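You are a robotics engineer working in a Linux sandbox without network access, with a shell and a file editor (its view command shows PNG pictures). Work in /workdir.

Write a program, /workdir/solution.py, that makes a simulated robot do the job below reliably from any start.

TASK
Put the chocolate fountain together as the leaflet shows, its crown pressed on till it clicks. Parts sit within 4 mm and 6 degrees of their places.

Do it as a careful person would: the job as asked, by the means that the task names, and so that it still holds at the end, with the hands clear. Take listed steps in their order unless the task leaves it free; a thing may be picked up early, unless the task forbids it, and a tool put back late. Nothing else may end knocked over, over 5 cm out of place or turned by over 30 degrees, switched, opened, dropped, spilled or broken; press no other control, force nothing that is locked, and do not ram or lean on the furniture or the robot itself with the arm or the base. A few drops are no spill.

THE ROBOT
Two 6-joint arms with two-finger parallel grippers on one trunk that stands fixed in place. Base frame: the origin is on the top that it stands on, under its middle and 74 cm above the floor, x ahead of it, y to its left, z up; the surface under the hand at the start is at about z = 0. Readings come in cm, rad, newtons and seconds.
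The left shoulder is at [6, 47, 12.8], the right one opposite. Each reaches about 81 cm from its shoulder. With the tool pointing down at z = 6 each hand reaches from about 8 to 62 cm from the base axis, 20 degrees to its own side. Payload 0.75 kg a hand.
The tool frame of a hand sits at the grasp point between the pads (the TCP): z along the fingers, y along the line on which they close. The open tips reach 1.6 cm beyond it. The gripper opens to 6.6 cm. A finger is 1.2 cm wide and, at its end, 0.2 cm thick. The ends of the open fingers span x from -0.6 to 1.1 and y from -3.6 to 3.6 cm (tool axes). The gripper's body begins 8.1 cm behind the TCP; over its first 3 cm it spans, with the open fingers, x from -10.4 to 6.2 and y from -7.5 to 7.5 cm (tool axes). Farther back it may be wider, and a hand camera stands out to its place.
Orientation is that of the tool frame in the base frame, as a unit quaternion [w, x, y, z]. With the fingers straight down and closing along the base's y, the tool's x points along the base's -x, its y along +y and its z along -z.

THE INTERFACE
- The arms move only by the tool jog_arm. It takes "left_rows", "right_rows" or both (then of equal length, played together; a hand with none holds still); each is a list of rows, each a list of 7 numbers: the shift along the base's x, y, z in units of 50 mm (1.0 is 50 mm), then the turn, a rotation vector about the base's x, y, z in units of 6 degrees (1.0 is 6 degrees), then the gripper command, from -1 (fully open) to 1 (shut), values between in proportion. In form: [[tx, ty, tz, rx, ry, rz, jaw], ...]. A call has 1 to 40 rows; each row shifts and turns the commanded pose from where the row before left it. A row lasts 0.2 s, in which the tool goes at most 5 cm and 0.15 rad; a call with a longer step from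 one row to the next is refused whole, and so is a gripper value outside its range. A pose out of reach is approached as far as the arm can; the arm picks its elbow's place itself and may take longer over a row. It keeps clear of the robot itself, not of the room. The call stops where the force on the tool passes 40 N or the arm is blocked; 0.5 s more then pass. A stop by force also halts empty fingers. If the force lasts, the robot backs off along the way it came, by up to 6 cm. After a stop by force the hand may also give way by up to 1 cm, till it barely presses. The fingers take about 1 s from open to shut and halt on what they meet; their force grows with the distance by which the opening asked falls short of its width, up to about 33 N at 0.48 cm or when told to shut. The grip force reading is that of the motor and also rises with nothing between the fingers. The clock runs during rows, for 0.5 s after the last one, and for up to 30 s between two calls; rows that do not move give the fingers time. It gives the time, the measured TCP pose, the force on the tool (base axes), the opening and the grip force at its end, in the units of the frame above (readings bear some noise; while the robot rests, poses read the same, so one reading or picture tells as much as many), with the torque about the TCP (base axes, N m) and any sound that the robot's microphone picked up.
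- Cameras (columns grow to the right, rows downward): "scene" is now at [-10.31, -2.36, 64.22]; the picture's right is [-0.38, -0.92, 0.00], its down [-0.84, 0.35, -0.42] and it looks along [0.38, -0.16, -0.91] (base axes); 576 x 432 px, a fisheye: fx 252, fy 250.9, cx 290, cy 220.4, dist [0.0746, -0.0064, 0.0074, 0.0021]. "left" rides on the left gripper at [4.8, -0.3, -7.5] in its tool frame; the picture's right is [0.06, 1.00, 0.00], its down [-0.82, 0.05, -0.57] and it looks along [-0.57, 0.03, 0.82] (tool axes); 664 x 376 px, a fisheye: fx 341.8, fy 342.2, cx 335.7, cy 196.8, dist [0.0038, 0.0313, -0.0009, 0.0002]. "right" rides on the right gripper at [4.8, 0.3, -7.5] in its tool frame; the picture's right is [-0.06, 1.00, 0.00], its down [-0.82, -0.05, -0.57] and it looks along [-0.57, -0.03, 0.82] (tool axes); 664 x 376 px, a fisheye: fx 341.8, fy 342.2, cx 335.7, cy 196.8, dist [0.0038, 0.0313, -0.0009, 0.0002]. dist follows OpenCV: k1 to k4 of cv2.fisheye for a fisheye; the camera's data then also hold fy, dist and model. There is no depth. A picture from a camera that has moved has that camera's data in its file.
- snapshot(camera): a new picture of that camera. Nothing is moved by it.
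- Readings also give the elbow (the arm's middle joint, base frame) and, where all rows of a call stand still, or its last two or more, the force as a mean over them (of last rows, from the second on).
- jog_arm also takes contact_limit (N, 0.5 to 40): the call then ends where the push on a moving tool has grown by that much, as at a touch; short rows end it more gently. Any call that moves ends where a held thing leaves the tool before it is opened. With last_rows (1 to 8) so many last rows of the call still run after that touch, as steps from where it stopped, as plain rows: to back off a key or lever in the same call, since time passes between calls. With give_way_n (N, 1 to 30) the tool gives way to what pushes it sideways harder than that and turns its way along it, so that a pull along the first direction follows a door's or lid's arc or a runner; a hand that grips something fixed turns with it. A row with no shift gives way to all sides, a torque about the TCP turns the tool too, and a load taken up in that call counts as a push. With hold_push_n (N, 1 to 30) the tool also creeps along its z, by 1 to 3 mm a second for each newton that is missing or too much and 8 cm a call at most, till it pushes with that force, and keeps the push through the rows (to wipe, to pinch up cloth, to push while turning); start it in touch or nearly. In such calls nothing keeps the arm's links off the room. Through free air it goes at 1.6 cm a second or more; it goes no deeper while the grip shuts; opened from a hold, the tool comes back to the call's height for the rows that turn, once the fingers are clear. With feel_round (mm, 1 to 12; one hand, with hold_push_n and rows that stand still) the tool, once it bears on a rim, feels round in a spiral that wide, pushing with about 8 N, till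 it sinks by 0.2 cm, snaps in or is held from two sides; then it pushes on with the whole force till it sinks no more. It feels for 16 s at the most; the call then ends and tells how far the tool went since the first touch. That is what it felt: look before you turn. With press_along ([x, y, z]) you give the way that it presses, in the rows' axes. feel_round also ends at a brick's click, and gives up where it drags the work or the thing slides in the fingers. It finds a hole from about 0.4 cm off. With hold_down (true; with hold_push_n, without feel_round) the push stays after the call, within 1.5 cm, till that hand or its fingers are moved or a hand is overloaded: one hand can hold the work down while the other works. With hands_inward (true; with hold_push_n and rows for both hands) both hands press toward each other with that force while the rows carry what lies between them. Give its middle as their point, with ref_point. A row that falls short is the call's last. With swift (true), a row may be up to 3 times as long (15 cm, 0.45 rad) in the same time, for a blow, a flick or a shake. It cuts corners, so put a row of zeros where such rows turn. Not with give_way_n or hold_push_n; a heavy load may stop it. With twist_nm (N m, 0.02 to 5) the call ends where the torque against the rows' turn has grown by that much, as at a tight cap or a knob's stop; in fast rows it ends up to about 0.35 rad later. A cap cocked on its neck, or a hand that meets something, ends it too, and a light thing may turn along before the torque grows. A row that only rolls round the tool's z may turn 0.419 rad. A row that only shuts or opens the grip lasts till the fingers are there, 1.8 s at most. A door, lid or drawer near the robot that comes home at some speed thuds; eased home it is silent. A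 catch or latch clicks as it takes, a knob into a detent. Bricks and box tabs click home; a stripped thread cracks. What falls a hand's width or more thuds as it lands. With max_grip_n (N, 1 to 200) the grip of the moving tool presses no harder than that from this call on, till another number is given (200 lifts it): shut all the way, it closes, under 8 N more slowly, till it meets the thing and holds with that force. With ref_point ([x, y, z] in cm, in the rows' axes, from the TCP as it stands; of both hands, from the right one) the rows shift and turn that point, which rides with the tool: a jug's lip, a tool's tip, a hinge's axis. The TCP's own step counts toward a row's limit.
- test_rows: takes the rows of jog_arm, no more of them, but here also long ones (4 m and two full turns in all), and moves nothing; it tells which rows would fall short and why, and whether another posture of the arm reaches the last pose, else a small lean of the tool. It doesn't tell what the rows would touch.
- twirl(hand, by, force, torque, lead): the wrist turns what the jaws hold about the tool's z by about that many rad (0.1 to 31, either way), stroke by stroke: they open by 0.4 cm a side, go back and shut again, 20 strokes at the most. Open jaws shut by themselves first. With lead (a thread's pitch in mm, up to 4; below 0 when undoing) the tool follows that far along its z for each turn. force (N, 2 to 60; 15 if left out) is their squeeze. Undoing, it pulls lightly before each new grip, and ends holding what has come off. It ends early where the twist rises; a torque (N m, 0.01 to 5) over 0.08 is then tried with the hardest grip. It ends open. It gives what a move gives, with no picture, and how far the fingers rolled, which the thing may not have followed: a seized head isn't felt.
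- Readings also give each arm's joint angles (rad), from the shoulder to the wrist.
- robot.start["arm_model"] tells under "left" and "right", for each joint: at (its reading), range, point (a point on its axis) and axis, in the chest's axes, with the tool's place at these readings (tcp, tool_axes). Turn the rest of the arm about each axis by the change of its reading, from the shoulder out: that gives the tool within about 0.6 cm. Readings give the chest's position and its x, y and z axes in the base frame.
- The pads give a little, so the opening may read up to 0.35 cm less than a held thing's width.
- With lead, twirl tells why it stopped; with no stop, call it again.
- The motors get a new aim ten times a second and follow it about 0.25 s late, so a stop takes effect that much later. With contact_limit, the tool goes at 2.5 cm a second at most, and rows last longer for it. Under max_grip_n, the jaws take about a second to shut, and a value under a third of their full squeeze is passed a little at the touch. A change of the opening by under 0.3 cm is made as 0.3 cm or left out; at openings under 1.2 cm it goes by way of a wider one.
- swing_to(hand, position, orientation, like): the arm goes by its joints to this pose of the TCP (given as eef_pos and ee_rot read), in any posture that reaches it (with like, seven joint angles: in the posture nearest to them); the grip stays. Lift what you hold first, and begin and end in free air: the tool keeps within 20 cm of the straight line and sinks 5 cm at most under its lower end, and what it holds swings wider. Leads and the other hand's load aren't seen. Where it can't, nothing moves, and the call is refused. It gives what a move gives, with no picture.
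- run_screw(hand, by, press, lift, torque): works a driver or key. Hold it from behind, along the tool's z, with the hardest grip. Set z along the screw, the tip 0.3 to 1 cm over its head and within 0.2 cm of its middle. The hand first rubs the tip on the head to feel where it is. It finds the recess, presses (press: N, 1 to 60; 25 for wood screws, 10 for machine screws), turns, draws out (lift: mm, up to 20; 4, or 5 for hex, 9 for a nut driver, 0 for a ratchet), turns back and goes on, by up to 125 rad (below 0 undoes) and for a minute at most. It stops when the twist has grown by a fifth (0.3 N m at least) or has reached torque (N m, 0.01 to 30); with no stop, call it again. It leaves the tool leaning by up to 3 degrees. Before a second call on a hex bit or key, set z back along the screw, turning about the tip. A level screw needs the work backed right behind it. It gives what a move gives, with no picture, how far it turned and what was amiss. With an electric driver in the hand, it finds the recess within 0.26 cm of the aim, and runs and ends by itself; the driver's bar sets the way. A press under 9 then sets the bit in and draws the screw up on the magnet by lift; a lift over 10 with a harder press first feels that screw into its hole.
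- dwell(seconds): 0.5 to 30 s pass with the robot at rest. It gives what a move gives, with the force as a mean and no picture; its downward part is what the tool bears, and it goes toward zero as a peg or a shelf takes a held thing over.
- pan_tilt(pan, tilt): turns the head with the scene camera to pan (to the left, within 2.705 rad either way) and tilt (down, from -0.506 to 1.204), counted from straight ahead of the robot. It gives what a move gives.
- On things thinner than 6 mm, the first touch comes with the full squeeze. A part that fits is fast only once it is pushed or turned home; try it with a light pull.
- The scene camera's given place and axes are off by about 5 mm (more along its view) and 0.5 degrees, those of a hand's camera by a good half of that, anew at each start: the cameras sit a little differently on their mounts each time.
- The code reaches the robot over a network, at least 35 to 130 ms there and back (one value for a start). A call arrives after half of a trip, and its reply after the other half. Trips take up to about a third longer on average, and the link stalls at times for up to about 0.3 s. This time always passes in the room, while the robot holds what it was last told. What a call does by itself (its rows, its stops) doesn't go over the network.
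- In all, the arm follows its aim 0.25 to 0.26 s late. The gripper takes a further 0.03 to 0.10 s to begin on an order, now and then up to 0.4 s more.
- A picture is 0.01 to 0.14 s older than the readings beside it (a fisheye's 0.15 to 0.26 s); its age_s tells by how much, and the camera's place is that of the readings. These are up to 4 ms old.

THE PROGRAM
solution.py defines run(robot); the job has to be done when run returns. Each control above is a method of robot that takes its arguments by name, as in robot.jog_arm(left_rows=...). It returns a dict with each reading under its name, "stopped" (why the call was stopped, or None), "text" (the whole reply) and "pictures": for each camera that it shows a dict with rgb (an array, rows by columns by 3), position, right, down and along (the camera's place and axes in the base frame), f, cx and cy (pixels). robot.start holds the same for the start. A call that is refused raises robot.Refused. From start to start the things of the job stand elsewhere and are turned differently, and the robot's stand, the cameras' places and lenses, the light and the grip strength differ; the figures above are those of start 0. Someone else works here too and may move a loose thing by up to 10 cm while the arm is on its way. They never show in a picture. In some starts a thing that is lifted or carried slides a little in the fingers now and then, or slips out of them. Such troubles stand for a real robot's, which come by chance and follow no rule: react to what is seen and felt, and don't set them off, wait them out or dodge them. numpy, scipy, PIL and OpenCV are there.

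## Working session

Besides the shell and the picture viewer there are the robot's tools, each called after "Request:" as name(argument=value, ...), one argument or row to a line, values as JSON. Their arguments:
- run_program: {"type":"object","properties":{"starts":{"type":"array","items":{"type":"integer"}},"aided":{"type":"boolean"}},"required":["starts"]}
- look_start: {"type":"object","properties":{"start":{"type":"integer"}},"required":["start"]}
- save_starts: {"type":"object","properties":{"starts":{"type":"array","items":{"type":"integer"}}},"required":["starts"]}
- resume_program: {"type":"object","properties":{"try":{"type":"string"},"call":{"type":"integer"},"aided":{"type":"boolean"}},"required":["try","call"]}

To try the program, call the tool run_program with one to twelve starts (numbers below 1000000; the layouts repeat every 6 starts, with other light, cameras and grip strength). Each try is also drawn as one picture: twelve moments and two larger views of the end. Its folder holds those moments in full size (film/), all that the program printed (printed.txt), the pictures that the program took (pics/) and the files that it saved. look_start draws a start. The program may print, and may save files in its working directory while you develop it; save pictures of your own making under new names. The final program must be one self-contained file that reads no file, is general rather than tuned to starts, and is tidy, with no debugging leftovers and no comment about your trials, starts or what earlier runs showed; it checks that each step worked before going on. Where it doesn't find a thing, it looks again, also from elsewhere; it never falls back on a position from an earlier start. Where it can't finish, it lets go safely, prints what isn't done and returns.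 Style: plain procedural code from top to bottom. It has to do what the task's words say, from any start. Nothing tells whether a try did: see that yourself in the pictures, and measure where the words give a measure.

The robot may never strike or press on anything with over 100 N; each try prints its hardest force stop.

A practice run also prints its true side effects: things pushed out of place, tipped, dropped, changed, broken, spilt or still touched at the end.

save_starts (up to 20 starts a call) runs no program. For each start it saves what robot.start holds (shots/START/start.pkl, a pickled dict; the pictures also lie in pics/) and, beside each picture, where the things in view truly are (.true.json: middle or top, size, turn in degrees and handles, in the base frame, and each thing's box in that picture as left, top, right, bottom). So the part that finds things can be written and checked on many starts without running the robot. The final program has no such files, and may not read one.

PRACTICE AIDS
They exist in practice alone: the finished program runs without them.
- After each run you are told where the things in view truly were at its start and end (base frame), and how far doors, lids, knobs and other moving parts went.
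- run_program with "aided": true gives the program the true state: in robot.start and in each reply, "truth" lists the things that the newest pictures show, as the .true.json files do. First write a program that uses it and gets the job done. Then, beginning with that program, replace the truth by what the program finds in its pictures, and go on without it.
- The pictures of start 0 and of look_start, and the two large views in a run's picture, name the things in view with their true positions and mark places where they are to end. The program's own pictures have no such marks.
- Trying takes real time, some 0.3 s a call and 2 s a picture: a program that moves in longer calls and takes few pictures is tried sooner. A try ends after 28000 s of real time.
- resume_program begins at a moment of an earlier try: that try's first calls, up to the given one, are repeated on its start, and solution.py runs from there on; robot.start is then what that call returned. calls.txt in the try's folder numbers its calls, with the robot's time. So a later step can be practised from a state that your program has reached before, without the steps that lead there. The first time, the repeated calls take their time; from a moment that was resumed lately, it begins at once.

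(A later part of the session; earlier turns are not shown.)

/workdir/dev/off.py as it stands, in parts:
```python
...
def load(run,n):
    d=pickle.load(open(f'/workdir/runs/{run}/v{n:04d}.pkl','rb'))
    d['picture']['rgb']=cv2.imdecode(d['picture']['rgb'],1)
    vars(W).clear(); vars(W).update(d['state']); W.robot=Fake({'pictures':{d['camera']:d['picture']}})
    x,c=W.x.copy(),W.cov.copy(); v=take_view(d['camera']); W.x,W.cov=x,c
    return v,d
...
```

```bash
cd /workdir/dev; cat src/e_job.py
```

```text
# ---------------------------------------------------------------- taking a part

def grip_pose(name, rotation):
    return pose(place(part_pose(name), [0, 0, STEPS[name].grip]) - rotation @ GRIP_POINT, rotation)


def can_fit(name, lean):
    """Whether the hand reaches the part's place with this lean."""
    step = STEPS[name]
    return any(all(slack(W.hand, pose(spot(step.onto) + [0, 0, height + step.grip], attitude(heading, lean))) > 0.03
                   for height in (step.clear + 1.5, step.seat)) for heading in range(0, 360, 8))


def holds(name):
    return -0.6 < W.read[W.hand + "_opening"] - STEPS[name].width < 0.35


def swivelled(name):
    return length(W.x[W.at[name]][3:]) > 15 * DEG


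def see(hand, name):
    """Looks till the part shows, allowing more each time for its having shifted. Gives the parts seen."""
    for amount in (2, 5, 0):
        seen = look(hand, name)
        if name in seen:
            return seen
        if name in W.held:
            loosen_load(name, amount)
        elif name not in W.built or not set(seen) & set(W.built):
            loosen("base" if name in W.built else name, 0.4, 0, 0)
    raise Trouble(f"the {name} is not where it should be")


def pick(name):
    step, hand = STEPS[name], W.hand
    options = []
    for rank, lean in enumerate(lean for lean in step.leans if can_fit(name, lean)):
        for heading in range(0, 360, 8):
            tool = grip_pose(name, attitude(heading, lean))
            again = sum(angle_between(tool, before) < 12 for before in W.tried)
            options.append((0.7 * rank + again + abs(heading - 180 - 30 * side(hand)) / 90, [raised(tool, 7), tool]))
    rotation = go_best(hand, options, near=[name])[1][:3, :3]
    W.tried.append(rotation)
    for spread, height, stride, within in ((0.4, 2.8, 1.8, 0.25), (0.1, 0, 0.8, 0.15)):
        loosen(name, spread, 0, 0)
        see(hand, name)
        if not descend(hand, raised(grip_pose(name, rotation), height), GRIP_POINT, stride, within):
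            raise Trouble(f"something is in the way of the fingers at the {name}")
    W.source = part_pose(name)
    set_jaw(hand, 1)
    log('gripped', W.read[hand + '_opening'], W.read[hand + '_finger_force'], miss(hand, grip_pose(name, rotation), GRIP_POINT))  #dev
    if not holds(name):
        raise Trouble(f"the fingers missed the {name}")
    # The pads centre the part between them and set it parallel to themselves.
    inside = np.linalg.inv(hand_pose(hand)) @ part_pose(name)
    lean = np.arctan2(inside[0, 2], -inside[2, 2]) / DEG
    W.held[name] = hand, pose(place(inside, [0, 0, step.grip]) * [1, 0, 1], attitude(0, lean).T)
    set_part(name, [0, 0, 0], 0.04, 0.05, 0.2)
    shift_by(hand, [0, 0, 4.5], 0.8)
    if not holds(name):
        raise Trouble(f"the {name} has slipped out")
    loosen_load(name, 1.5)
    see(hand, name)


# ---------------------------------------------------------------- fitting a part

def carrying(name, heading, height):
    """The tool's pose that holds the part upright, this high on the axis of the part that it goes onto."""
    step = STEPS[name]
    tool = np.linalg.inv(part_pose(name)) @ hand_pose(W.hand)
    target = place(part_pose(step.onto), [0, 0, height])
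    return pose(target, turn([0, 0, (heading - heading_of(tool)) * DEG])) @ tool


def height_over(name):
    return spot(name)[2] - spot(STEPS[name].onto)[2]


def over_base(name):
    return length(spot(name)[:2] - spot("base")[:2]) < 3


def lower(name, heading, height, stride, within=9.0, upright=False, nudge=(0, 0, 0), depth=9.0):
    """Lowers the part to this height, steering that point of it which is in the close fit."""
    step = STEPS[name]
    lead = step.grip if "tier" in name else max(0, step.gates[0] - height)
    point = place(np.linalg.inv(hand_pose(W.hand)) @ part_pose(name), [0, 0, lead])
    goal = pose(turn([0, 0, heading * DEG]) @ nudge) @ carrying(name, heading, height)
    return descend(W.hand, goal, point, stride, within, upright, depth)


def post_watch(name):
    """The other hand's camera watches from the side where the part's own hand can't see it go in. Gives its view."""
    step = STEPS[name]
    helper = other(W.hand)
    view_from(helper, place(part_pose(step.onto), [0, 0, step.gates[0] + 2]), 19, 85, 180 + 35 * side(helper))
    loosen_stack(1.5)
    see(helper, step.onto)
    return take_view(helper)


def loosen_stack(amount):
    loosen("base", 0.1 * amount, 0.05 * amount, 0)
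    for name in set(W.built) & {"column", "auger"}:
        loosen(name, 0.03, 0, 0)


def check_load(name, backdrop, amount):
    """Measures anew how the part sits in the fingers, since it may have slid, and where it is to go.

    Tells whether the base or a part on it showed."""
    step = STEPS[name]
    if not holds(name):
        raise Trouble(f"the {name} has slipped out")
    loosen_load(name, amount)
    loosen_stack(amount)
    seen = []
    if backdrop:
        view = take_view(backdrop.camera)
        seen += update(view, [step.onto])
        if not update(against(view, backdrop), [name], only=True):
            loosen_load(name, 3)
            update(against(view, backdrop), [name], only=True)
    # From above, the auger can't be told from the bright parts below it.
    seen += look(W.hand) if name == "auger" else see(W.hand, name)
    if swivelled(name):
        raise Trouble(f"the {name} has turned in the fingers")
    return bool(set(seen) & set(W.built))


def pass_gate(name, heading, gate, backdrop):
    step = STEPS[name]
    for attempt, nudge in enumerate(NUDGES):
        if lower(name, heading, gate + 1.3, 1.2, 0.15, attempt > 0, nudge):
            check_load(name, backdrop, 0.4)
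            if (tilt_of(name) < 5 and lower(name, heading, gate + 0.4, 0.4, 0.08, nudge=nudge, depth=0.26)
                    and lower(name, heading, max(gate - 0.8, step.seat + 0.5), 0.3, nudge=nudge)):
                return
        log('caught', height_over(name))  #dev
        shift_by(W.hand, [0, 0, 2.5], 0.6)
        check_load(name, backdrop, 1)
    raise Trouble(f"the {name} doesn't go in")


def set_down(name, heading):
    """Lowers the part onto its seat. The auger slides the last bit by itself, since the fingers would meet the column."""
    seat = STEPS[name].seat + 1.9 * (name == "auger")
    for _ in range(3):
        if height_over(name) < seat + 1 or lower(name, heading, seat + 0.7, 1.2):
            lower(name, heading, seat - 0.05, 0.35)
        log('lowered', height_over(name))  #dev
        if height_over(name) < seat + 0.5 and holds(name):
            return
        shift_by(W.hand, [0, 0, 1.5], 0.6)
        if name != "auger":
            check_load(name, None, 1)
    raise Trouble(f"the {name} sticks on the way down")


def press_crown():
    """Presses a little harder each time, till the click is heard."""
    for force in (15, 20, 24, 28, 30):
        if not W.clicked and height_over("crown") > STEPS["crown"].seat - 0.8:
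            play(W.hand, [[0, 0, 0, 0, 0, 0, 1.0]] * 8, hold_push_n=force, press_along=[0, 0, -1])
            log('press', force, height_over('crown'), W.read['right_contact_force'], W.clicked)  #dev
    if not W.clicked:
        raise Trouble("the crown hasn't clicked")


def release(name):
    """Opens the fingers just enough to be free of the part and draws them up."""
    W.held.pop(name, None)
    set_jaw(W.hand, np.clip(1 - 4 * STEPS[name].width / FULL_OPENING, -1, W.jaw[W.hand]))
    shift_by(W.hand, [0, 0, 6], 1)
    if W.jaw[W.hand] > -1:
        set_jaw(W.hand, -1)


def in_place(name):
    """Counts the part as fitted if it shows in its place. A tier is never checked from straight above."""
    hand, height = W.hand, SHAPES[name]["solid"][-1][1]
    W.built.append(name)
    set_part(name, [0, 0, 0], 0.04, 0.1, 0.3 if name == "auger" else 0.1)
    for lean, turned in ((0, 0), (75, 65), (55, 35), (85, 35))["tier" in name:]:
        with contextlib.suppress(Trouble):
            if lean:
                view_from(hand, spot(name) + [0, 0, height], 20, lean, 180 + turned * side(hand))
            loosen_stack(1)
            see(hand, name)
            return True
    W.built.remove(name)
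    return False


def put(name, base_checked):
    step, hand = STEPS[name], W.hand
    backdrop = post_watch(name) if "sides" in SHAPES[name] else None
    options = [(abs(heading - 180 - 65 * side(hand)) / 40, [carrying(name, heading, step.clear + 1.5), carrying(name, heading, step.seat)])
               for heading in range(0, 360, 8)]
    heading = heading_of(go_best(hand, options, near=W.built)[0])
    lower(name, heading, step.clear, 0.8, 0.2, True)
    if not check_load(name, backdrop, 1) and not base_checked:
        raise Trouble("the base is not where it should be")
    lower(name, heading, step.clear - 0.5, 0.8, 0.2, True)
    W.clicked = False
    for gate in step.gates:
        pass_gate(name, heading, gate, backdrop)
    set_down(name, heading)
    if name == "crown":
        press_crown()


def recover(name):
    """Takes the hands out of the way and looks where the parts are now."""
    if name in W.held and over_base(name):
        shift_by(W.hand, [0, 0, max(0.5, STEPS[name].clear + 1.5 - height_over(name))], 1)
    if name in W.held and swivelled(name):
        put_back(name)
    for hand in (W.hand, other(W.hand)):
        park(hand)
    search({name} - W.known)


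def fit(name):
    W.tried = []
    for attempt in range(5):
        seated = False
        try:
            if name not in W.held:
                W.hand = HANDS[int(spot(name)[1] < 0)]
                park(other(W.hand))
                pick(name)
            put(name, attempt > 0)
            seated = True
        except Trouble as trouble:
            print(f"{name}: {trouble}")
            log('TROUBLE', trouble)  #dev
        if seated or not (name in W.held and holds(name)):
            last, fitted = spot(name), over_base(name) and (name != "crown" or W.clicked)
            release(name)
            if fitted and in_place(name):
                return
            stand(name, last[:2], 2)
            W.known.remove(name)
        recover(name)
    raise Trouble(f"the {name} could not be fitted")


def put_back(name):
    """Stands a held part where it came from. If it has swivelled, the table sets it upright again."""
    hand, frame = W.held[name]
    tool = raised(np.linalg.inv(frame), STEPS[name].grip) if swivelled(name) else np.linalg.inv(part_pose(name)) @ hand_pose(hand)
    goals = [W.source @ pose([0, 0, 0], turn([0, 0, turned * DEG])) @ tool for turned in range(0, 360, 10)]
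    above = go_best(hand, [(0, [raised(goal, 6), raised(goal, 4)]) for goal in goals])[0]
    for nudge in NUDGES[1:]:
        descend(hand, pose(2 * nudge) @ raised(above, -6), place(np.linalg.inv(tool), [0, 0, 0]), 0.6)
        if name != "auger" or spot(name)[2] < HOLDER[1] - 1:
            break
        shift_by(hand, [0, 0, 2], 0.6)
    release(name)
    stand(name, W.source[:2, 3], 1)


def clear_view():
    """Lifts both hands and takes them to the sides, out of the head camera's view of the table."""
    for hand in HANDS:
        start = hand_pose(hand)
        follow(hand, [raised(start, max(0, PARK[2] - start[2, 3])), pose(PARK * [1, side(hand), 1], attitude(180, 0))])


def prepare():
    clear_view()
    search(list(SHAPES))
    for hand in HANDS[::-1]:
        park(other(hand))
        calibrate(hand)
    W.built.append("base")


def run(robot):
    begin(robot)
    try:
        prepare()
        for name in STEPS:
            if name in W.built: continue  #dev
            dev_checkpoint(name)  #dev
            fit(name)
        print("The fountain is put together, and its crown has clicked.")
    except (Trouble, robot.Refused) as trouble:
        print(f"Stopped: {trouble}. Not fitted: {', '.join(name for name in STEPS if name not in W.built)}.")
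        for name in list(W.held):
            with contextlib.suppress(Trouble, robot.Refused):
                put_back(name)
    for hand in HANDS:
        with contextlib.suppress(Trouble, robot.Refused):
            park(hand)
```

```bash
cd /workdir/dev; cat src/b_see.py
```

```text
# ---------------------------------------------------------------- seeing

def project(picture, camera, points):
    local = (points - camera[:3, 3]) @ camera[:3, :3]
    off_axis = length(local[..., :2]) + 1e-12
    angle = np.arctan2(off_axis, local[..., 2])
    bent = angle * np.polyval([*picture["dist"][::-1], 1], angle ** 2) / off_axis
    return local[..., :2] * bent[..., None] * [picture["f"], picture["fy"]] + [picture["cx"], picture["cy"]]


def sample(image, pixels):
    return map_coordinates(image, [pixels[..., 1], pixels[..., 0]], order=1, mode="nearest")


def layers(grey, lift):
    """A grey picture and its slopes; `lift` is the most by which these count more in dark places."""
    soft = cv2.GaussianBlur(grey, (0, 0), 1.3)
    gain = np.clip(100 / (soft + 10), 1, lift)
    slope = np.dstack([cv2.Sobel(soft, cv2.CV_32F, *way) * gain / 8 for way in ((1, 0), (0, 1))])
    return dict(grey=cv2.GaussianBlur(grey, (0, 0), 0.7), slope=slope, gain=gain)


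def against(view, backdrop):
    """What has come into a view since its backdrop was taken from the same place, bright on dark."""
    now, before = (cv2.GaussianBlur(one.picture["rgb"].astype(np.float32), (0, 0), 0.6) + 1 for one in (view, backdrop))
    change = length(now - before * np.median(now / before, axis=(0, 1)))
    return SimpleNamespace(**{**vars(view), **layers(change * 110 / now.mean(), 1.5), "outline": True})


def take_view(camera):
    time.sleep(0.2)
    picture = W.robot.snapshot(camera=camera)["pictures"][camera]
    age_play()
    grey = picture["rgb"].astype(np.float32).mean(axis=2)
    view = SimpleNamespace(camera=camera, picture=picture, outline=False, **layers(grey * 110 / np.clip(grey.mean(), 60, 160), 3))
    view.blocked = np.zeros(grey.shape, np.uint8)
    if camera != "scene":
        for sign in (-1, 1):
            corners = finger_corners(camera, sign)
            corners[0] += 0.1 * (corners[0] - corners[1])
            corners[3] += 0.1 * (corners[2] - corners[3])
            outline = project(picture, camera_pose(view, W.x), place(hand_pose(camera), corners))
            far = [[2000 * sign, outline[3, 1]], [2000 * sign, 2000], [outline[0, 0], 2000]]
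            cv2.fillPoly(view.blocked, [np.vstack([outline, far]).round().astype(np.int32)], 1)
        view.blocked = cv2.dilate(view.blocked, np.ones((9, 9), np.uint8))
    return view


def finger_corners(hand, sign):
    return (FINGER + [0, W.read[hand + "_opening"] / 2, 0]) * [1, sign, 1]


def hidden(points, eye, names):
    """Which of the points lie behind one of these parts, seen from `eye`."""
    result = np.zeros(len(points), bool)
    for name in names:
        back = np.linalg.inv(part_pose(name))
        start = place(back, points)
        ray = place(back, eye) - start
        ray[np.abs(ray[:, 2]) < 1e-6, 2] = 1e-6
        nearest = -(start[:, :2] * ray[:, :2]).sum(axis=1) / (length(ray[:, :2]) ** 2 + 1e-9)
        for low, high, inner, outer in SHAPES[name]["solid"]:
            ends = np.sort(np.clip((np.array([[low + 0.05], [high - 0.05]]) - start[:, 2]) / ray[:, 2], 0, 1), axis=0)
            first, last, least = (length(start[:, :2] + s[:, None] * ray[:, :2]) for s in (*ends, np.clip(nearest, *ends)))
            result |= (ends[1] > ends[0]) & (np.maximum(first, last) > inner + 0.04) & (least < outer - 0.04)
    return result


def part_lines(view, name, eye):
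    """Yields a part's edges in its own frame: points, tangents, outward directions, the brighter side,
    whether the edge always shows, and by how much its radius may seem off."""
    shape = SHAPES[name]
    for radius, height, sign, sure in [] if view.outline else shape["rims"]:
        count = int(np.clip(2 * radius * view.picture["f"] / length(eye - [0, 0, height]), 16, 120))
        angle = np.arange(count) * 2 * np.pi / count
        out = np.stack([np.cos(angle), np.sin(angle), 0 * angle], axis=1)
        yield radius * out + [0, 0, height], np.cross([0, 0, 1], out), out, sign, sure, 0.012 if sure else 0.04
    sides = shape["sides"] if view.outline else []
    if name == "auger" and not view.outline:
        # Its plain upper end and, seen from high above, the flights as one cylinder.
        sides = [(0.48, 15.6, 18.3)] + [(1.17, 4, 14)] * bool(length(eye[:2]) < 0.45 * (eye[2] - 9))
    for radius, low, high in sides:
        if length(eye[:2]) > 1.2 * radius:
            angle = np.arctan2(eye[1], eye[0]) + np.arccos(radius / length(eye[:2])) * np.repeat([-1, 1], 14)
            out, up = np.stack([np.cos(angle), np.sin(angle), 0 * angle], axis=1), np.tile([0, 0, 1.0], (28, 1))
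            yield radius * out + np.tile(np.linspace(low, high, 14), 2)[:, None] * up, up, out, 1, 1, 0.06


def finger_lines(hand):
    for sign in (-1, 1):
        corners = finger_corners(hand, sign)
        for k, count in enumerate((30, 5, 25)):
            along = np.tile(corners[k + 1] - corners[k], (count, 1))
            share = np.linspace(0.25, 0.75, count) if k == 1 else np.linspace(0.05, 0.95, count)
            out = np.tile([0.5 * k, -sign * (k < 2), k / 2], (count, 1))
            yield corners[k] + share[:, None] * along, along, out, -1, 1, 0.012


def frame_of(view, name, x):
    return hand_pose(view.camera, x) if name == "fingers" else part_pose(name, x)


def expected_edges(view, name, x):
    """The points of a part's (or the fingers') edges that should show in the picture, or None."""
    camera, frame = camera_pose(view, x), frame_of(view, name, x)
    eye = place(np.linalg.inv(frame), camera[:3, 3])
    lines = list(finger_lines(view.camera) if name == "fingers" else part_lines(view, name, eye))
    points, along, out = (np.vstack([line[k] for line in lines]) for k in range(3))
    line = np.repeat(np.arange(len(lines)), [len(one[0]) for one in lines])
    sign, sure, doubt = (np.array([one[k] for one in lines])[line] for k in (3, 4, 5))
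    pixels, ahead, outside = (project(view.picture, camera, place(frame, points + 0.01 * step)) for step in (0, along, out))
    normal = (ahead - pixels)[:, ::-1] * [1, -1]
    normal *= np.sign(((outside - pixels) * normal).sum(axis=1))[:, None] / (length(normal)[:, None] + 1e-12)
    keep = ((pixels > 4) & (pixels < np.array(view.grey.shape[::-1]) - 5)).all(axis=1)
    if name != "fingers":
        keep[keep] = view.blocked[pixels[keep, 1].astype(int), pixels[keep, 0].astype(int)] == 0
        keep[keep] = ~hidden(place(frame, points[keep]), camera[:3, 3], W.known - {view.outline and name})
        keep &= (name != "auger") | (place(frame, points)[:, 2] > HOLDER[1] + 0.5)
    if keep.sum() < 10:
        return None
    scale = view.picture["f"] / length(eye - points[keep]).mean()
    # From close by, the steel mirrors so much that an edge's darker side may be the brighter one.
    flipped = 0.6 if scale > 18 and name not in ("fingers", "auger") and not view.outline else -1
    return SimpleNamespace(name=name, points=points[keep], normal=normal[keep], line=line[keep], sign=sign[keep],
                           sure=sure[keep] > 0, doubt=np.hypot(0.25, scale * doubt[keep]), flipped=flipped)


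def pixels_and_slopes(view, edges, x):
    """Where the edge points fall in the picture, and how that changes with the state."""
    def pixels(state):
        return project(view.picture, camera_pose(view, state), place(frame_of(view, edges.name, state), edges.points))
    keys = {view.camera} | ({edges.name} & set(SHAPES))
    keys |= {"base"} if edges.name in W.built else set()
    for hand in HANDS:
        holds = edges.name == "fingers" and view.camera == hand or W.held.get(edges.name, [None])[0] == hand
        if holds != (view.camera == hand):
            keys |= {(hand, "offset"), (hand, "play")}
    here = pixels(x)
    slopes = np.zeros((*here.shape, len(x)))
    for k in np.concatenate([W.at[key] for key in keys]):
        slopes[..., k] = (pixels(x + 1e-5 * np.eye(len(x))[k]) - here) / 1e-5
    return here, slopes


def seek(view, name, x, root):
    """Searches a part along the three ways in which its picture is least certain.

    The state is x plus root times unit noise. Gives the narrowed x and root, or None if it isn't there."""
    edges = expected_edges(view, name, x)
    if edges is None:
        return None
    pixels, slopes = pixels_and_slopes(view, edges, x)
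    moves = slopes @ root
    _, sizes, ways = np.linalg.svd(np.einsum("nk,nkj->nj", edges.normal, moves), full_matrices=False)
    ways, sizes = ways[:3], sizes[:3] / np.sqrt(len(pixels))
    steps = np.maximum(0.8 / np.maximum(sizes, 1e-3), 0.1)
    grid = np.array(list(itertools.product(*(step * np.arange(-int(3.6 / step), int(3.6 / step) + 1) for step in steps))))
    grid = grid[length(grid) < 4.2]
    every = slice(None, None, 1 + len(pixels) // 120)
    shifts, weight = (moves @ ways.T)[every], np.where(edges.sure, 1, 0.4)[every]
    inward = (-edges.normal * edges.sign[:, None])[every]
    scores = []
    for chunk in np.array_split(grid, 1 + len(grid) // 4000):
        where = np.rint(pixels[every] + np.einsum("nkj,gj->gnk", shifts, chunk)).astype(int)
        u, v = (np.clip(where[..., k], 0, view.grey.shape[1 - k] - 1) for k in (0, 1))
        slope = view.slope[v, u]
        match = np.tanh((slope * inward).sum(axis=2) / 8) * (slope * inward).sum(axis=2) ** 2 / (length(slope) ** 2 + 1)
        scores.append(np.maximum(match, -edges.flipped * match) @ weight / weight.sum())
    scores = np.concatenate(scores)
    best = np.argmax(scores - 0.004 * length(grid) ** 2)
    if scores[best] < 0.2:
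        return None
    shrink = 1 - np.minimum(1, steps)
    return x + root @ ways.T @ grid[best], root - (root @ ways.T * shrink) @ ways


def nearest_edge(view, edges, pixels, reach):
    """How far along its normal each point is from the strongest edge near it, and whether there is one."""
    along = np.arange(-reach - 1, reach + 1.01, 0.5)
    grey = sample(view.grey, pixels[:, None] + along[:, None] * edges.normal[:, None])
    drop, along = (grey[:, :-2] - grey[:, 2:]) * edges.sign[:, None], along[1:-1]
    drop = np.maximum(drop, -edges.flipped * drop)
    peak = np.clip((drop * np.exp(-0.5 * (along / reach) ** 2)).argmax(axis=1), 1, len(along) - 2)
    before, top, after = (drop[np.arange(len(peak)), peak + k] for k in (-1, 0, 1))
    fine = np.clip(0.5 * (before - after) / np.minimum(before - 2 * top + after, -1e-6), -1, 1)
    return along[peak] + 0.5 * fine, top * sample(view.gain, pixels) > 6


def fit_edges(view, names, x, root):
    """Pulls the state onto the picture's edges. Gives it, its covariance and each part's share of matched points."""
    size = len(x)
    noise = np.linalg.solve(root, x - W.x)
    for reach in (4, 4, 3, 3, 2, 1.5):
        x = W.x + root @ noise
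        found = []
        for edges in filter(None, (expected_edges(view, name, x) for name in names)):
            pixels, slopes = pixels_and_slopes(view, edges, x)
            found.append((edges, np.einsum("nk,nkj->nj", edges.normal, slopes) @ root, *nearest_edge(view, edges, pixels, reach)))
        if not found:
            return W.x, W.cov, {}
        # Each line may be off as a whole, by blur, light or its model: three more unknowns for each.
        biases = []
        for edges, *_ in found:
            modes = np.column_stack([edges.doubt, 0.12 * edges.normal])
            biases.append(np.hstack([modes * (edges.line == line)[:, None] for line in np.unique(edges.line)]))
        slopes = np.hstack([np.vstack([one[1] for one in found]), block_diag(*biases)])
        gaps, shows = (np.concatenate([one[k] for one in found]) for k in (2, 3))
        step = np.zeros(slopes.shape[1])
        for _ in range(6):
            weight = shows / (1 + ((gaps - slopes @ step) / (0.3 * reach)) ** 2) / 0.35 ** 2
            information = slopes.T @ (slopes * weight[:, None]) + np.eye(len(step))
            step = np.linalg.solve(information, slopes.T @ (weight * gaps) - np.pad(noise, (0, len(step) - size)))
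        noise = noise + step[:size]
    matched = np.split(shows & (np.abs(gaps - slopes @ step) < 0.7), np.cumsum([len(one[2]) for one in found])[:-1])
    shares = {edges.name: np.average(good, weights=np.where(edges.sure, 1, 0.15)) - 0.25 * (edges.flipped > 0)
              for (edges, *_), good in zip(found, matched)}
    return W.x + root @ noise, root @ np.linalg.inv(information)[:size, :size] @ root.T, shares


def update(view, first=(), fingers=False, only=False):
    """Corrects the state from a picture. Gives the names of the parts that it shows where they are expected."""
    root = np.linalg.cholesky(W.cov + 1e-12 * np.eye(len(W.x)))
    usable = W.known - ({"auger"} if view.camera == "scene" else set())
    # A fitted tier's collar is easily mixed up with the column's rims, so these are matched before it.
    collars = [name for name in W.built if "tier" in name]
    usable -= {*W.held, *collars} - set(first)
    names = sorted((name for name in dict.fromkeys([*first, *SHAPES]) if name in usable), key=collars.count)
    names = ["fingers"] * fingers + names[:1 if only else None]
    x, narrowed, seen = W.x, root, []
    for name in names:
        result = seek(view, name, x, narrowed)
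        if result:
            x, narrowed = result
            seen.append(name)
    while seen:
        fitted, cov, shares = fit_edges(view, seen, x, root)
        good = [name for name in seen if shares.get(name, 0) > 0.42]
        if good == seen:
            W.x, W.cov = fitted, cov
            break
        seen = good
    dev_view(view, first, seen, names)  #dev
    return seen


def look(camera, *first, fingers=False):
    return update(take_view(camera), first, fingers)
```

```bash
cd /workdir/dev; cat src/d_find.py; cat src/z_dev.py; cat mk.py; cat off.py
```

```text
# ---------------------------------------------------------------- finding things on the table

CELL = 0.25
GRID = np.stack(np.meshgrid(np.arange(-20, 62, CELL), np.arange(-56, 56, CELL), indexing="ij"), axis=-1)


def plainness(view):
    """1 where the picture is grey or white, as the parts are, and 0 where it is tinted like the table."""
    rgb = cv2.GaussianBlur(view.picture["rgb"].astype(np.float32), (0, 0), 0.8) + 4
    tint = (rgb[..., 0] - rgb[..., 2]) / rgb.sum(axis=2)
    table = np.array(list(itertools.product(np.arange(2, 42.0), np.arange(-35, 35.0), [0])))
    pixels = project(view.picture, camera_pose(view, W.x), table)
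    pixels = pixels[((pixels > 0) & (pixels < tint.shape[::-1])).all(axis=1)]
    usual = np.percentile(sample(tint, pixels), 75) if len(pixels) else 0
    return np.clip(1.3 - 1.5 * tint / max(0.05, usual), 0, 1).astype(np.float32)


def table_scores(view, names):
    """For each part a map of how well it would match the picture, standing at each cell of the table."""
    camera = camera_pose(view, W.x)

    def flat(image, height):
        points = np.dstack([GRID, np.full(GRID.shape[:2], height)])
        pixels = project(view.picture, camera, points).astype(np.float32)
        return cv2.remap(image, pixels[..., 0], pixels[..., 1], cv2.INTER_LINEAR)

    def offsets(radius):
        span = CELL * np.arange(-int(radius / CELL) - 2, int(radius / CELL) + 3)
        return np.stack(np.meshgrid(span, span, indexing="ij"), axis=-1)

    def band(image, height, inner, outer):
        distance = length(offsets(outer))
        kernel = ((distance >= inner) & (distance <= outer)).astype(np.float32)
        return cv2.filter2D(flat(image, height), -1, kernel / kernel.sum())

    def rim(radius, height, sign):
        slope = np.stack(np.gradient(flat(view.grey, height)), axis=-1)
        slope /= np.hypot(length(slope), 10)[..., None]
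        out = offsets(radius)
        ring = np.exp(-0.5 * ((length(out) - radius) / 0.15) ** 2)
        kernel = -sign * out / radius * (ring / ring.sum())[..., None]
        return sum(cv2.filter2D(slope[..., k], -1, kernel[..., k]) for k in (0, 1))

    plain = plainness(view)
    light = plain * np.clip((view.grey - 50) / 50, 0, 1)
    dark = np.clip((75 - view.grey) / 35, 0, 1)
    scores = {}
    for name in names:
        rims, outer = SHAPES[name]["rims"], footprint(name)
        if name == "base" and "basin" in W.built:
            terms = [rim(9.62, home("basin") + 3.4, 1) * 1.5, band(plain, home("basin") + 2.5, 7.5, 9)]
        elif name == "base":
            terms = [rim(*rims[0][:3]), band(light, 7, 2.5, 6), band(dark, 8.2, 0, 1)]
        elif name == "basin":
            terms = [rim(*rims[0][:3]), rim(*rims[1][:3]), band(light, 2, 3, 8.5)]
        elif name == "column":
            terms = [rim(*rims[1][:3]), band(dark, 16.6, 0, 1), band(light, 16.6, 1.3, 1.6),
                     1 - np.mean([band(light, height, 2.9, 3.9) for height in (4, 10)], axis=0),
                     np.mean([rim(radius - 0.3, height, -1) + rim(radius, height, 1) for radius, height, *_ in rims[2:]], axis=0) * 3]
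        elif name == "auger":
            core = [band(light, height, 0, 0.4) for height in np.arange(5, 18.6, 1.5)]
            around = np.mean([band(light, height, 2, 3) for height in (5, 9, 13, 17)], axis=0)
            ends = 1 - (band(light, 21, 0, 0.5) + band(plain, 1, 1.5, 3)) / 2
            terms = [np.mean(core, axis=0), np.min(core, axis=0), 1.3 - 1.5 * around, ends]
        elif name == "crown":
            terms = [rim(*rims[0][:3]), rim(*rims[1][:3]), band(light, 2.2, 1.6, 2.5), 1 - band(light, 2, 3.2, 4.2)]
        else:
            terms = [rim(*rims[0][:3]), band(light, 1.5, outer - 2.2, outer - 1.2), band(light, 2.5, 2.6, outer - 1.2),
                     1 - band(light, 0, outer + 0.4, outer + 1.4)]
        scores[name] = np.mean(terms, axis=0) - 0.3 * (1 - np.min(terms, axis=0)) + 0.1
    return scores


def stand(name, xy, spread):
    set_part(name, [*xy, AUGER_FOOT * (name == "auger")], spread, 0.02, 0.2)


def find(view, names, reach):
    """Looks for these parts on the table, within `reach` of where they last were. Gives those that don't show."""
    scores, missing, before = table_scores(view, names), [], set(W.known)
    W.known -= set(names)
    for name in (name for name in SEARCH_ORDER if name in names):
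        score, x, cov = scores[name], W.x.copy(), W.cov.copy()
        shown = "basin" if name == "base" and "basin" in W.built else name
        score[(length(GRID - spot(name)[:2]) > reach) | (length(GRID) < 7)] = 0
        for found in W.known - set(W.held) - set(W.built[1:]):
            score[length(GRID - spot(found)[:2]) < 0.9 * (footprint(name) + footprint(found))] = 0
        for _ in range(4):
            xy = GRID.reshape(-1, 2)[score.argmax()]
            if score.max() < LEAST_SCORE.get(name, 0.6):
                break
            stand(name, xy, 1.2)
            if name == "auger" and view.camera == "scene" or update(view, [shown], only=True):
                log('found', name, spot(name), 'score %.2f' % score.max())  #dev
                break
            W.known.remove(name)
            score[length(GRID - xy) < 2] = 0
        if name not in W.known:
            W.x, W.cov = x, cov
            missing.append(name)
        elif name == "auger":
            W.furniture["holder"] = np.array([[*spot(name)[:2], *HOLDER, 0]])
    W.known |= before
    return missing


def find_leaflet(view):
    """The leaflet stands like a tent. Its front is pale, with the table before it and beside it."""
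    width, depth, height = LEAFLET

    def front(across, up):
        across, up = (grid.ravel() for grid in np.meshgrid(across, up))
        return np.column_stack([depth / 2 * (up / height - 1), across, up])

    across, ends = np.linspace(-0.47, 0.47, 12) * width, np.array([-1, 1]) * width / 2
    inside = np.vstack([front(across, [0.8, 8, height - 1]), front(0.96 * ends, [2, 4, 6, 9])])
    outside = np.vstack([front(across, [-1]), front(1.05 * ends, [1, 3, 5])])
    plain = plainness(view)
    pale, camera = plain * np.clip((view.grey - 50) / 50, 0, 1), camera_pose(view, W.x)
    middles = np.array(list(itertools.product(np.arange(30, 65.0), np.arange(-50, 50, 1.5), [0])))
    best = (0, None)
    for yaw in np.arange(-40, 41, 2.5) * DEG:
        rotation = turn([0, 0, yaw])
        score = sum(sample(image, project(view.picture, camera, middles[:, None] + points @ rotation.T)).mean(axis=1)
                    for image, points in ((pale, inside), (1 - plain, outside))) / 2
        best = max(best, (score.max(), pose(middles[score.argmax()], rotation)), key=lambda one: one[0])
    log('leaflet %.2f' % best[0], best[1][:2, 3], np.degrees(turn_vector(best[1][:3, :3]))[2])  #dev
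    if best[0] > 0.65:
        face = front(np.linspace(*ends, 15), np.linspace(0.5, height, 10))
        W.furniture["leaflet"] = balls(place(best[1], np.vstack([face, face * [-1, 1, 1]])), 1.2)


def search(names):
    """Finds lost parts with the head's camera, turned if need be, and then with the hands' cameras.

    Other parts that don't show in their places are looked for near these."""
    for pan, reach in ((0, 16 if W.built else 99), (0.5, 99), (-0.5, 99)):
        note(W.robot.pan_tilt(pan=pan, tilt=1.2))
        view = take_view("scene")
        seen = set(update(view))
        seen |= {"auger", *W.held, *W.built[0 if seen & set(W.built) else 1:]}
        if pan == 0 and "base" in find(view, W.known - seen, 13):
            names = [*names, "base"]
        names = find(view, names, reach)
        if "leaflet" not in W.furniture:
            find_leaflet(view)
        if not names and "leaflet" in W.furniture:
            return
    for hand, (x, y) in itertools.product(HANDS, ((10, 25), (28, 20), (15, 5))):
        if names and not loaded(hand):
            with contextlib.suppress(Trouble):
                view_from(hand, np.array([x, y * side(hand), 0]), 42, 30, 180 + 30 * side(hand))
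                view = take_view(hand)
                update(view)
                names = find(view, names, 99)
            park(hand)
    if names:
        raise Trouble("not found: " + ", ".join(names))


def calibrate(hand):
    """Views of the parts from several sides show the errors of the joints and of the camera's mount."""
    own = sorted(set(STEPS) - {"auger"}, key=lambda name: -side(hand) * spot(name)[1])
    views = [("base", 36, 30, 45), ("base", 28, 55, 70), (own[1], 30, 20, 0), (own[0], 28, 45, 20), ("base", 26, 20, 25)]
    good = 0
    for name, distance, lean, turned in views + views[::-1]:
        with contextlib.suppress(Trouble):
            view_from(hand, spot(name) + [0, 0, 4], distance, lean, 180 + turned * side(hand))
            good += len(look(hand, name, fingers=good < 2)) > 1
        if good == len(views):
            return
    raise Trouble(f"the {hand} camera doesn't show the parts")




# ================= development only
import pickle, traceback, os
np.set_printoptions(precision=2, suppress=True, linewidth=200)
TN = {'base': 'fountain base', 'basin': 'fountain basin', 'column': 'fountain column', 'crown': 'fountain crown'}
D = SimpleNamespace(calls=0, truth={}, views=[], out=open('log.txt', 'w'), wall={}, t0=time.monotonic(), last=None)
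RESUME = None
def log(*a):
    print(D.calls, *[round(v, 2) if isinstance(v, float) else v for v in a], file=D.out, flush=True)
class Proxy:
    def __init__(s, robot): s.r = robot; s.start = robot.start; s.Refused = robot.Refused
    def __getattr__(s, k):
        def call(**kw):
            D.calls += 1
            t0 = time.monotonic()
            try: r = getattr(s.r, k)(**kw)
            except s.r.Refused as e:
                log('REFUSED', k, e); raise
            key = k + ('1' if k == 'jog_arm' and len(kw.get('left_rows') or kw.get('right_rows')) < 4 else '')
            D.wall.setdefault(key, []).append(time.monotonic() - t0)
            if k == 'snapshot': D.truth = {o['name']: o for o in r.get('truth', [])}
            odd = [l for l in r.get('text', '').split('\n') if any(w in l for w in ('out of reach', 'sound', 'heard', 'click', 'thud', 'short', 'left the'))]
            if r.get('stopped') or odd: log('  !!', k, r.get('stopped'), str(odd)[:300])
            if r.get('stopped'): log('  at', r.get('left_eef_pos'), r.get('right_eef_pos'), r.get('left_opening'), r.get('right_opening'), 't', r.get('t'))
            return r
        return call
def dev_state():
    return pickle.loads(pickle.dumps({k: ({a: b for a, b in v.items() if a != 'pictures'} if k == 'read' else v) for k, v in vars(W).items() if k != 'robot'}))
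_take = take_view
def take_view(camera):
    v = _take(camera); D.last = dev_state(); return v
def true_origin(name):
    o = D.truth.get(TN.get(name, name))
    if o: return np.array([*o['centre']]), o['tilt']
def dev_view(view, first, seen, names):
    im = view.picture['rgb'].copy(); tag = 'o' if view.outline else ''
    big = cv2.resize(np.dstack([(2 * view.grey).clip(0, 255).astype(np.uint8)] * 3) if tag else im, None, fx=2, fy=2, interpolation=cv2.INTER_CUBIC)
    for n in names:
        e = expected_edges(view, n, W.x)
        if e is None: continue
        for p in project(view.picture, camera_pose(view, W.x), place(frame_of(view, n, W.x), e.points))[::2]:
            cv2.circle(big, tuple((2 * p + 0.5).round().astype(int).tolist()), 1, (0, 255, 0) if n in seen else (255, 0, 0), -1)
    cv2.imwrite('v%04d%s.jpg' % (D.calls, tag), big[..., ::-1], [1, 80])
    pickle.dump(dict(state=D.last, camera=view.camera, first=first, truth=D.truth, picture={**view.picture, 'rgb': cv2.imencode('.png', im)[1]}), open('v%04d.pkl' % D.calls, 'wb'))
    errs = []
    for n in dict.fromkeys([*first, *['base' for f in first if f in W.held]]):
        t = true_origin(n)
        if t is not None and n in W.known:
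            errs.append('%s d=%s tilt %.1f/%s' % (n[:5], place(part_pose(n), [0, 0, SHAPES[n]['solid'][-1][1] / 2]) - t[0], tilt_of(n), t[1]))
    log('look', view.camera + tag, [s[:5] for s in seen], *errs, 'MISSING %s' % [n for n in first if n not in seen] if set(first) - set(seen) else '')
def dev_checkpoint(name):
    log('=====', name, 't=%.0f' % W.read['t'], 'wall %.0f' % (time.monotonic() - D.t0)); pickle.dump((D.calls, dev_state()), open('check_%s.pkl' % name.split()[0], 'wb'))
_prepare = prepare
def prepare():
    if not RESUME: return _prepare()
    D.calls, state = pickle.loads(RESUME); read = W.read; vars(W).update(state)
    if 'left_eef_pos' in read: note(read)
_begin = begin
def begin(robot):
    if not RESUME: return _begin(robot)
    W.robot = robot; W.read = robot.start
_run = run
def run(robot):
    try: _run(Proxy(robot))
    except Exception:
        log(traceback.format_exc()); print(traceback.format_exc()[-600:])
    log('end t=%.0f' % W.read['t'], 'wall %.0f cpu %.0f' % (time.monotonic() - D.t0, time.process_time()), {k: (len(v), round(sum(v))) for k, v in D.wall.items()})
#!/usr/bin/env python3
"""mk.py dev [checkpoint.pkl] | final"""
import sys,glob,re,pickle
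src=''.join(open(f).read() for f in sorted(glob.glob('/workdir/dev/src/[a-y]_*.py')))
if sys.argv[1]=='final':
    src=''.join(l for l in src.splitlines(True) if not l.rstrip().endswith('#dev'))
else:
    src+=open('/workdir/dev/src/z_dev.py').read()
    if len(sys.argv)>2:
        b=open(sys.argv[2],'rb').read(); print('resume at call',pickle.loads(b)[0]); src=src.replace('RESUME = None','RESUME = %r'%b)
import os
if os.environ.get('EXP'): src+=open(os.environ['EXP']).read()
compile(src,'solution.py','exec'); open('/workdir/solution.py','w').write(src)
import pickle,json,sys,glob
for f in sorted(glob.glob('/workdir/dev/src/[a-e]_*.py')): exec(open(f).read())
from mont import mont
np.set_printoptions(precision=2, suppress=True, linewidth=200)
time.sleep=lambda s:None
def log(*a): print(*a)
def dev_view(*a): pass
TN={'base':'fountain base','basin':'fountain basin','column':'fountain column','crown':'fountain crown'}
class Fake:
    def __init__(s,start): s.start=start; s.pics=start['pictures']
    def snapshot(s,camera): return {'pictures':{camera:s.pics[camera]}}
def truth(st,key='centre'): 
    T={o['name']:np.array(o[key]) for o in json.load(open(f'/workdir/shots/{st%6}/pics/000_scene.true.json'))['things']}
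    return {n:T[TN.get(n,n)] for n in list(SHAPES)+['leaflet']}
def load(run,n):
    d=pickle.load(open(f'/workdir/runs/{run}/v{n:04d}.pkl','rb'))
    d['picture']['rgb']=cv2.imdecode(d['picture']['rgb'],1)
    vars(W).clear(); vars(W).update(d['state']); W.robot=Fake({'pictures':{d['camera']:d['picture']}})
    x,c=W.x.copy(),W.cov.copy(); v=take_view(d['camera']); W.x,W.cov=x,c
    return v,d
def overlay(v,names,centre=None,half=100,z=4,gam=1):
    im=(255*(v.picture['rgb']/255)**gam).astype(np.uint8); C=camera_pose(v,W.x)
    if centre is None: centre=[332,188]
    centre=np.array(centre,float)
    if len(centre)==3: centre=project(v.picture,C,centre)
    M=np.array([[z,0,-z*(centre[0]-half)],[0,z,-z*(centre[1]-half)]],float)
    big=cv2.warpAffine(im,M,(int(2*half*z),int(2*half*z)),flags=cv2.INTER_CUBIC)
    for n in names:
        e=expected_edges(v,n,W.x)
        if e is None: continue
        for p in project(v.picture,C,place(frame_of(v,n,W.x),e.points))[::2]:
            cv2.circle(big,tuple((M@[*p,1]).round().astype(int).tolist()),1,(0,255,0) if n==names[0] else (255,0,0),-1)
    return big
def shares(v,names):
    root=np.linalg.cholesky(W.cov+1e-12*np.eye(len(W.x))); return {k:round(s,2) for k,s in fit_edges(v,names,W.x,root)[2].items()}
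```

```bash
cd /workdir/dev; python3 - <<'E'
import pickle,numpy as np
np.set_printoptions(precision=1,suppress=True)
R=pickle.load(open('/tmp/mc.pkl','rb'))
for seed,err,P,L in R:
    if err:
        i=[k for k,l in enumerate(L) if 'TROUBLE' in l][0]
        j=[k for k,l in enumerate(L[:i]) if l.startswith('==')][-1]
        print(seed,L[j], 'gos before trouble',i-j-1,{n:P[n] for n in ('base','basin','column','auger')} if 'basin' in L[j] else P)
        for l in L[j+1:i+1]: print('     ',l[:150])
E
```

```text
2 == basin gos before trouble 1 {'base': array([13.2,  4. ]), 'basin': array([ 2.9, 23.6]), 'column': array([27.3, 18.1]), 'auger': array([29.6, 31. ])}
      go left [ 3.38 23.86  9.1 ] heading 208 lean 35 room 3.4 slack 0.13 keys 2 top 21 way room 4.2 margin 1.2 failed 0
      TROUBLE the left hand finds no clear way
4 == medium tier gos before trouble 0 {'base': array([17.4, -0.3]), 'basin': array([10.1, 27.8]), 'column': array([33.8, 14.6]), 'auger': array([31.2, 28.3]), 'large tier': array([ 17.6, -28.1]), 'medium tier': array([ -0.8, -11.5]), 'small tier': array([  2.4, -24.4]), 'crown': array([ 12.6, -15.7])}
      TROUBLE the right hand finds no clear way
7 == basin gos before trouble 1 {'base': array([13.,  4.]), 'basin': array([ 3.4, 22.1]), 'column': array([34.7, 16.6]), 'auger': array([34. , 26.2])}
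      go left [ 3.87 22.4   9.1 ] heading 208 lean 35 room 3.4 slack 0.12 keys 2 top 21 way room 5.6 margin 1.2 failed 0
      TROUBLE the left hand finds no clear way
11 == large tier gos before trouble 2 {'base': array([14.8,  4.4]), 'basin': array([ 4. , 20.3]), 'column': array([21.8, 14.5]), 'auger': array([29.1, 30.5]), 'large tier': array([ 30.6, -35.1]), 'medium tier': array([ -1.8, -18.6]), 'small tier': array([ 10. , -29.4]), 'crown': array([ 21.8, -19.6])}
      go left [24. 50. 33.] heading 180 lean 0 room 21.4 slack 0.20 keys 2 top 33 way room 0.7 margin 1.2 failed 0
      go right [ 30.09 -34.79  11.59] heading 328 lean 55 room 1.2 slack 0.18 keys 5 top 33 way room 3.6 margin 1.2 failed 0
      TROUBLE the right hand finds no clear way
14 == basin gos before trouble 1 {'base': array([13.6,  0.4]), 'basin': array([ 4.8, 24. ]), 'column': array([25.5, 19.4]), 'auger': array([33.4, 28.3])}
      go left [ 5.31 24.23  9.1 ] heading 208 lean 35 room 3.4 slack 0.23 keys 4 top 21 way room 5.6 margin 1.2 failed 0
      TROUBLE the left hand finds no clear way
25 == basin gos before trouble 1 {'base': array([13.8,  1.5]), 'basin': array([ 5. , 27.2]), 'column': array([28.5, 16. ]), 'auger': array([24.1, 25.8])}
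      go left [ 5.46 27.44  9.1 ] heading 208 lean 35 room 3.2 slack 0.21 keys 4 top 21 way room 5.0 margin 1.2 failed 0
      TROUBLE the left hand finds no clear way
26 == basin gos before trouble 1 {'base': array([13.6,  2.8]), 'basin': array([ 8.1, 27. ]), 'column': array([31.5, 12.5]), 'auger': array([31.1, 23.5])}
      go left [ 8.57 27.29  9.1 ] heading 208 lean 35 room 3.4 slack 0.28 keys 2 top 21 way room 5.4 margin 1.2 failed 0
      TROUBLE the left hand finds no clear way
28 == medium tier gos before trouble 0 {'base': array([14.6, -0.4]), 'basin': array([ 4. , 23.9]), 'column': array([24.6, 14.7]), 'auger': array([30.3, 29.5]), 'large tier': array([ 20. , -28.8]), 'medium tier': array([ -1. , -12.9]), 'small tier': array([  3.3, -26.8]), 'crown': array([ 12.2, -16.7])}
      TROUBLE the right hand finds no clear way
29 == basin gos before trouble 0 {'base': array([20.4,  4.8]), 'basin': array([-1.6, 22.8]), 'column': array([35.9, 16.3]), 'auger': array([25.7, 24.8])}
      TROUBLE the left hand finds no clear way
31 == medium tier gos before trouble 0 {'base': array([19.1,  0.8]), 'basin': array([ 9.8, 18.8]), 'column': array([35.2, 11. ]), 'auger': array([27., 17.]), 'large tier': array([ 21.4, -27.3]), 'medium tier': array([ -1.7, -13.5]), 'small tier': array([  1., -30.]), 'crown': array([  9.2, -15.7])}
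      TROUBLE the right hand finds no clear way
32 == basin gos before trouble 1 {'base': array([13.4,  4.5]), 'basin': array([ 8. , 24.3]), 'column': array([36.8, 15.6]), 'auger': array([26.9, 28. ])}
      go left [ 8.37 24.67  9.1 ] heading 224 lean 35 room 3.4 slack 0.24 keys 2 top 21 way room 2.9 margin 1.2 failed 0
      TROUBLE the left hand finds no clear way
33 == basin gos before trouble 1 {'base': array([13.2,  2.9]), 'basin': array([ 6.6, 20.3]), 'column': array([21.1, 15.4]), 'auger': array([29.4, 20. ])}
      go left [ 7.11 20.46  9.1 ] heading 200 lean 35 room 2.9 slack 0.21 keys 4 top 21 way room 3.4 margin 1.2 failed 0
      TROUBLE the left hand finds no clear way
34 == basin gos before trouble 1 {'base': array([13. ,  4.2]), 'basin': array([ 4.2, 25.2]), 'column': array([27.2, 20.3]), 'auger': array([34.4, 30.4])}
      go left [ 4.67 25.47  9.1 ] heading 208 lean 35 room 3.4 slack 0.23 keys 2 top 21 way room 3.5 margin 1.2 failed 0
      TROUBLE the left hand finds no clear way
35 == basin gos before trouble 1 {'base': array([16.,  3.]), 'basin': array([ 4.6, 22.6]), 'column': array([18.5, 14. ]), 'auger': array([32.9, 23.1])}
      go left [ 5.08 22.81  9.1 ] heading 208 lean 35 room 3.4 slack 0.18 keys 4 top 21 way room 4.7 margin 1.2 failed 0
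      TROUBLE the left hand finds no clear way
45 == basin gos before trouble 1 {'base': array([13.4, -0.7]), 'basin': array([ 3.1, 25.6]), 'column': array([18.8, 19.1]), 'auger': array([28.5, 21.9])}
      go left [ 3.56 25.88  9.1 ] heading 208 lean 35 room 3.4 slack 0.18 keys 4 top 21 way room 5.0 margin 1.2 failed 0
      TROUBLE the left hand finds no clear way
49 == basin gos before trouble 0 {'base': array([13.4,  4.1]), 'basin': array([-2.5, 15.8]), 'column': array([19.9, 20.9]), 'auger': array([30.5, 29.9])}
      TROUBLE the left hand finds no clear way
53 == basin gos before trouble 1 {'base': array([13.1,  3.3]), 'basin': array([ 5. , 27.5]), 'column': array([20. , 18.7]), 'auger': array([33.7, 27.1])}
      go left [ 5.52 27.58  9.1 ] heading 192 lean 35 room 3.4 slack 0.29 keys 4 top 21 way room 5.4 margin 1.2 failed 0
      TROUBLE the left hand finds no clear way
54 == basin gos before trouble 1 {'base': array([13.1,  3.1]), 'basin': array([ 6.6, 22.5]), 'column': array([23.8, 17.2]), 'auger': array([25.9, 31.2])}
      go left [ 6.95 22.96  9.1 ] heading 232 lean 35 room 3.4 slack 0.21 keys 4 top 21 way room 5.6 margin 1.2 failed 0
      TROUBLE the left hand finds no clear way
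55 == basin gos before trouble 1 {'base': array([13.5,  0.6]), 'basin': array([ 7.7, 25.5]), 'column': array([29.9, 10.8]), 'auger': array([35.9, 17. ])}
      go left [ 8.22 25.8   9.1 ] heading 208 lean 35 room 3.4 slack 0.31 keys 2 top 21 way room 5.4 margin 1.2 failed 0
      TROUBLE the left hand finds no clear way
```

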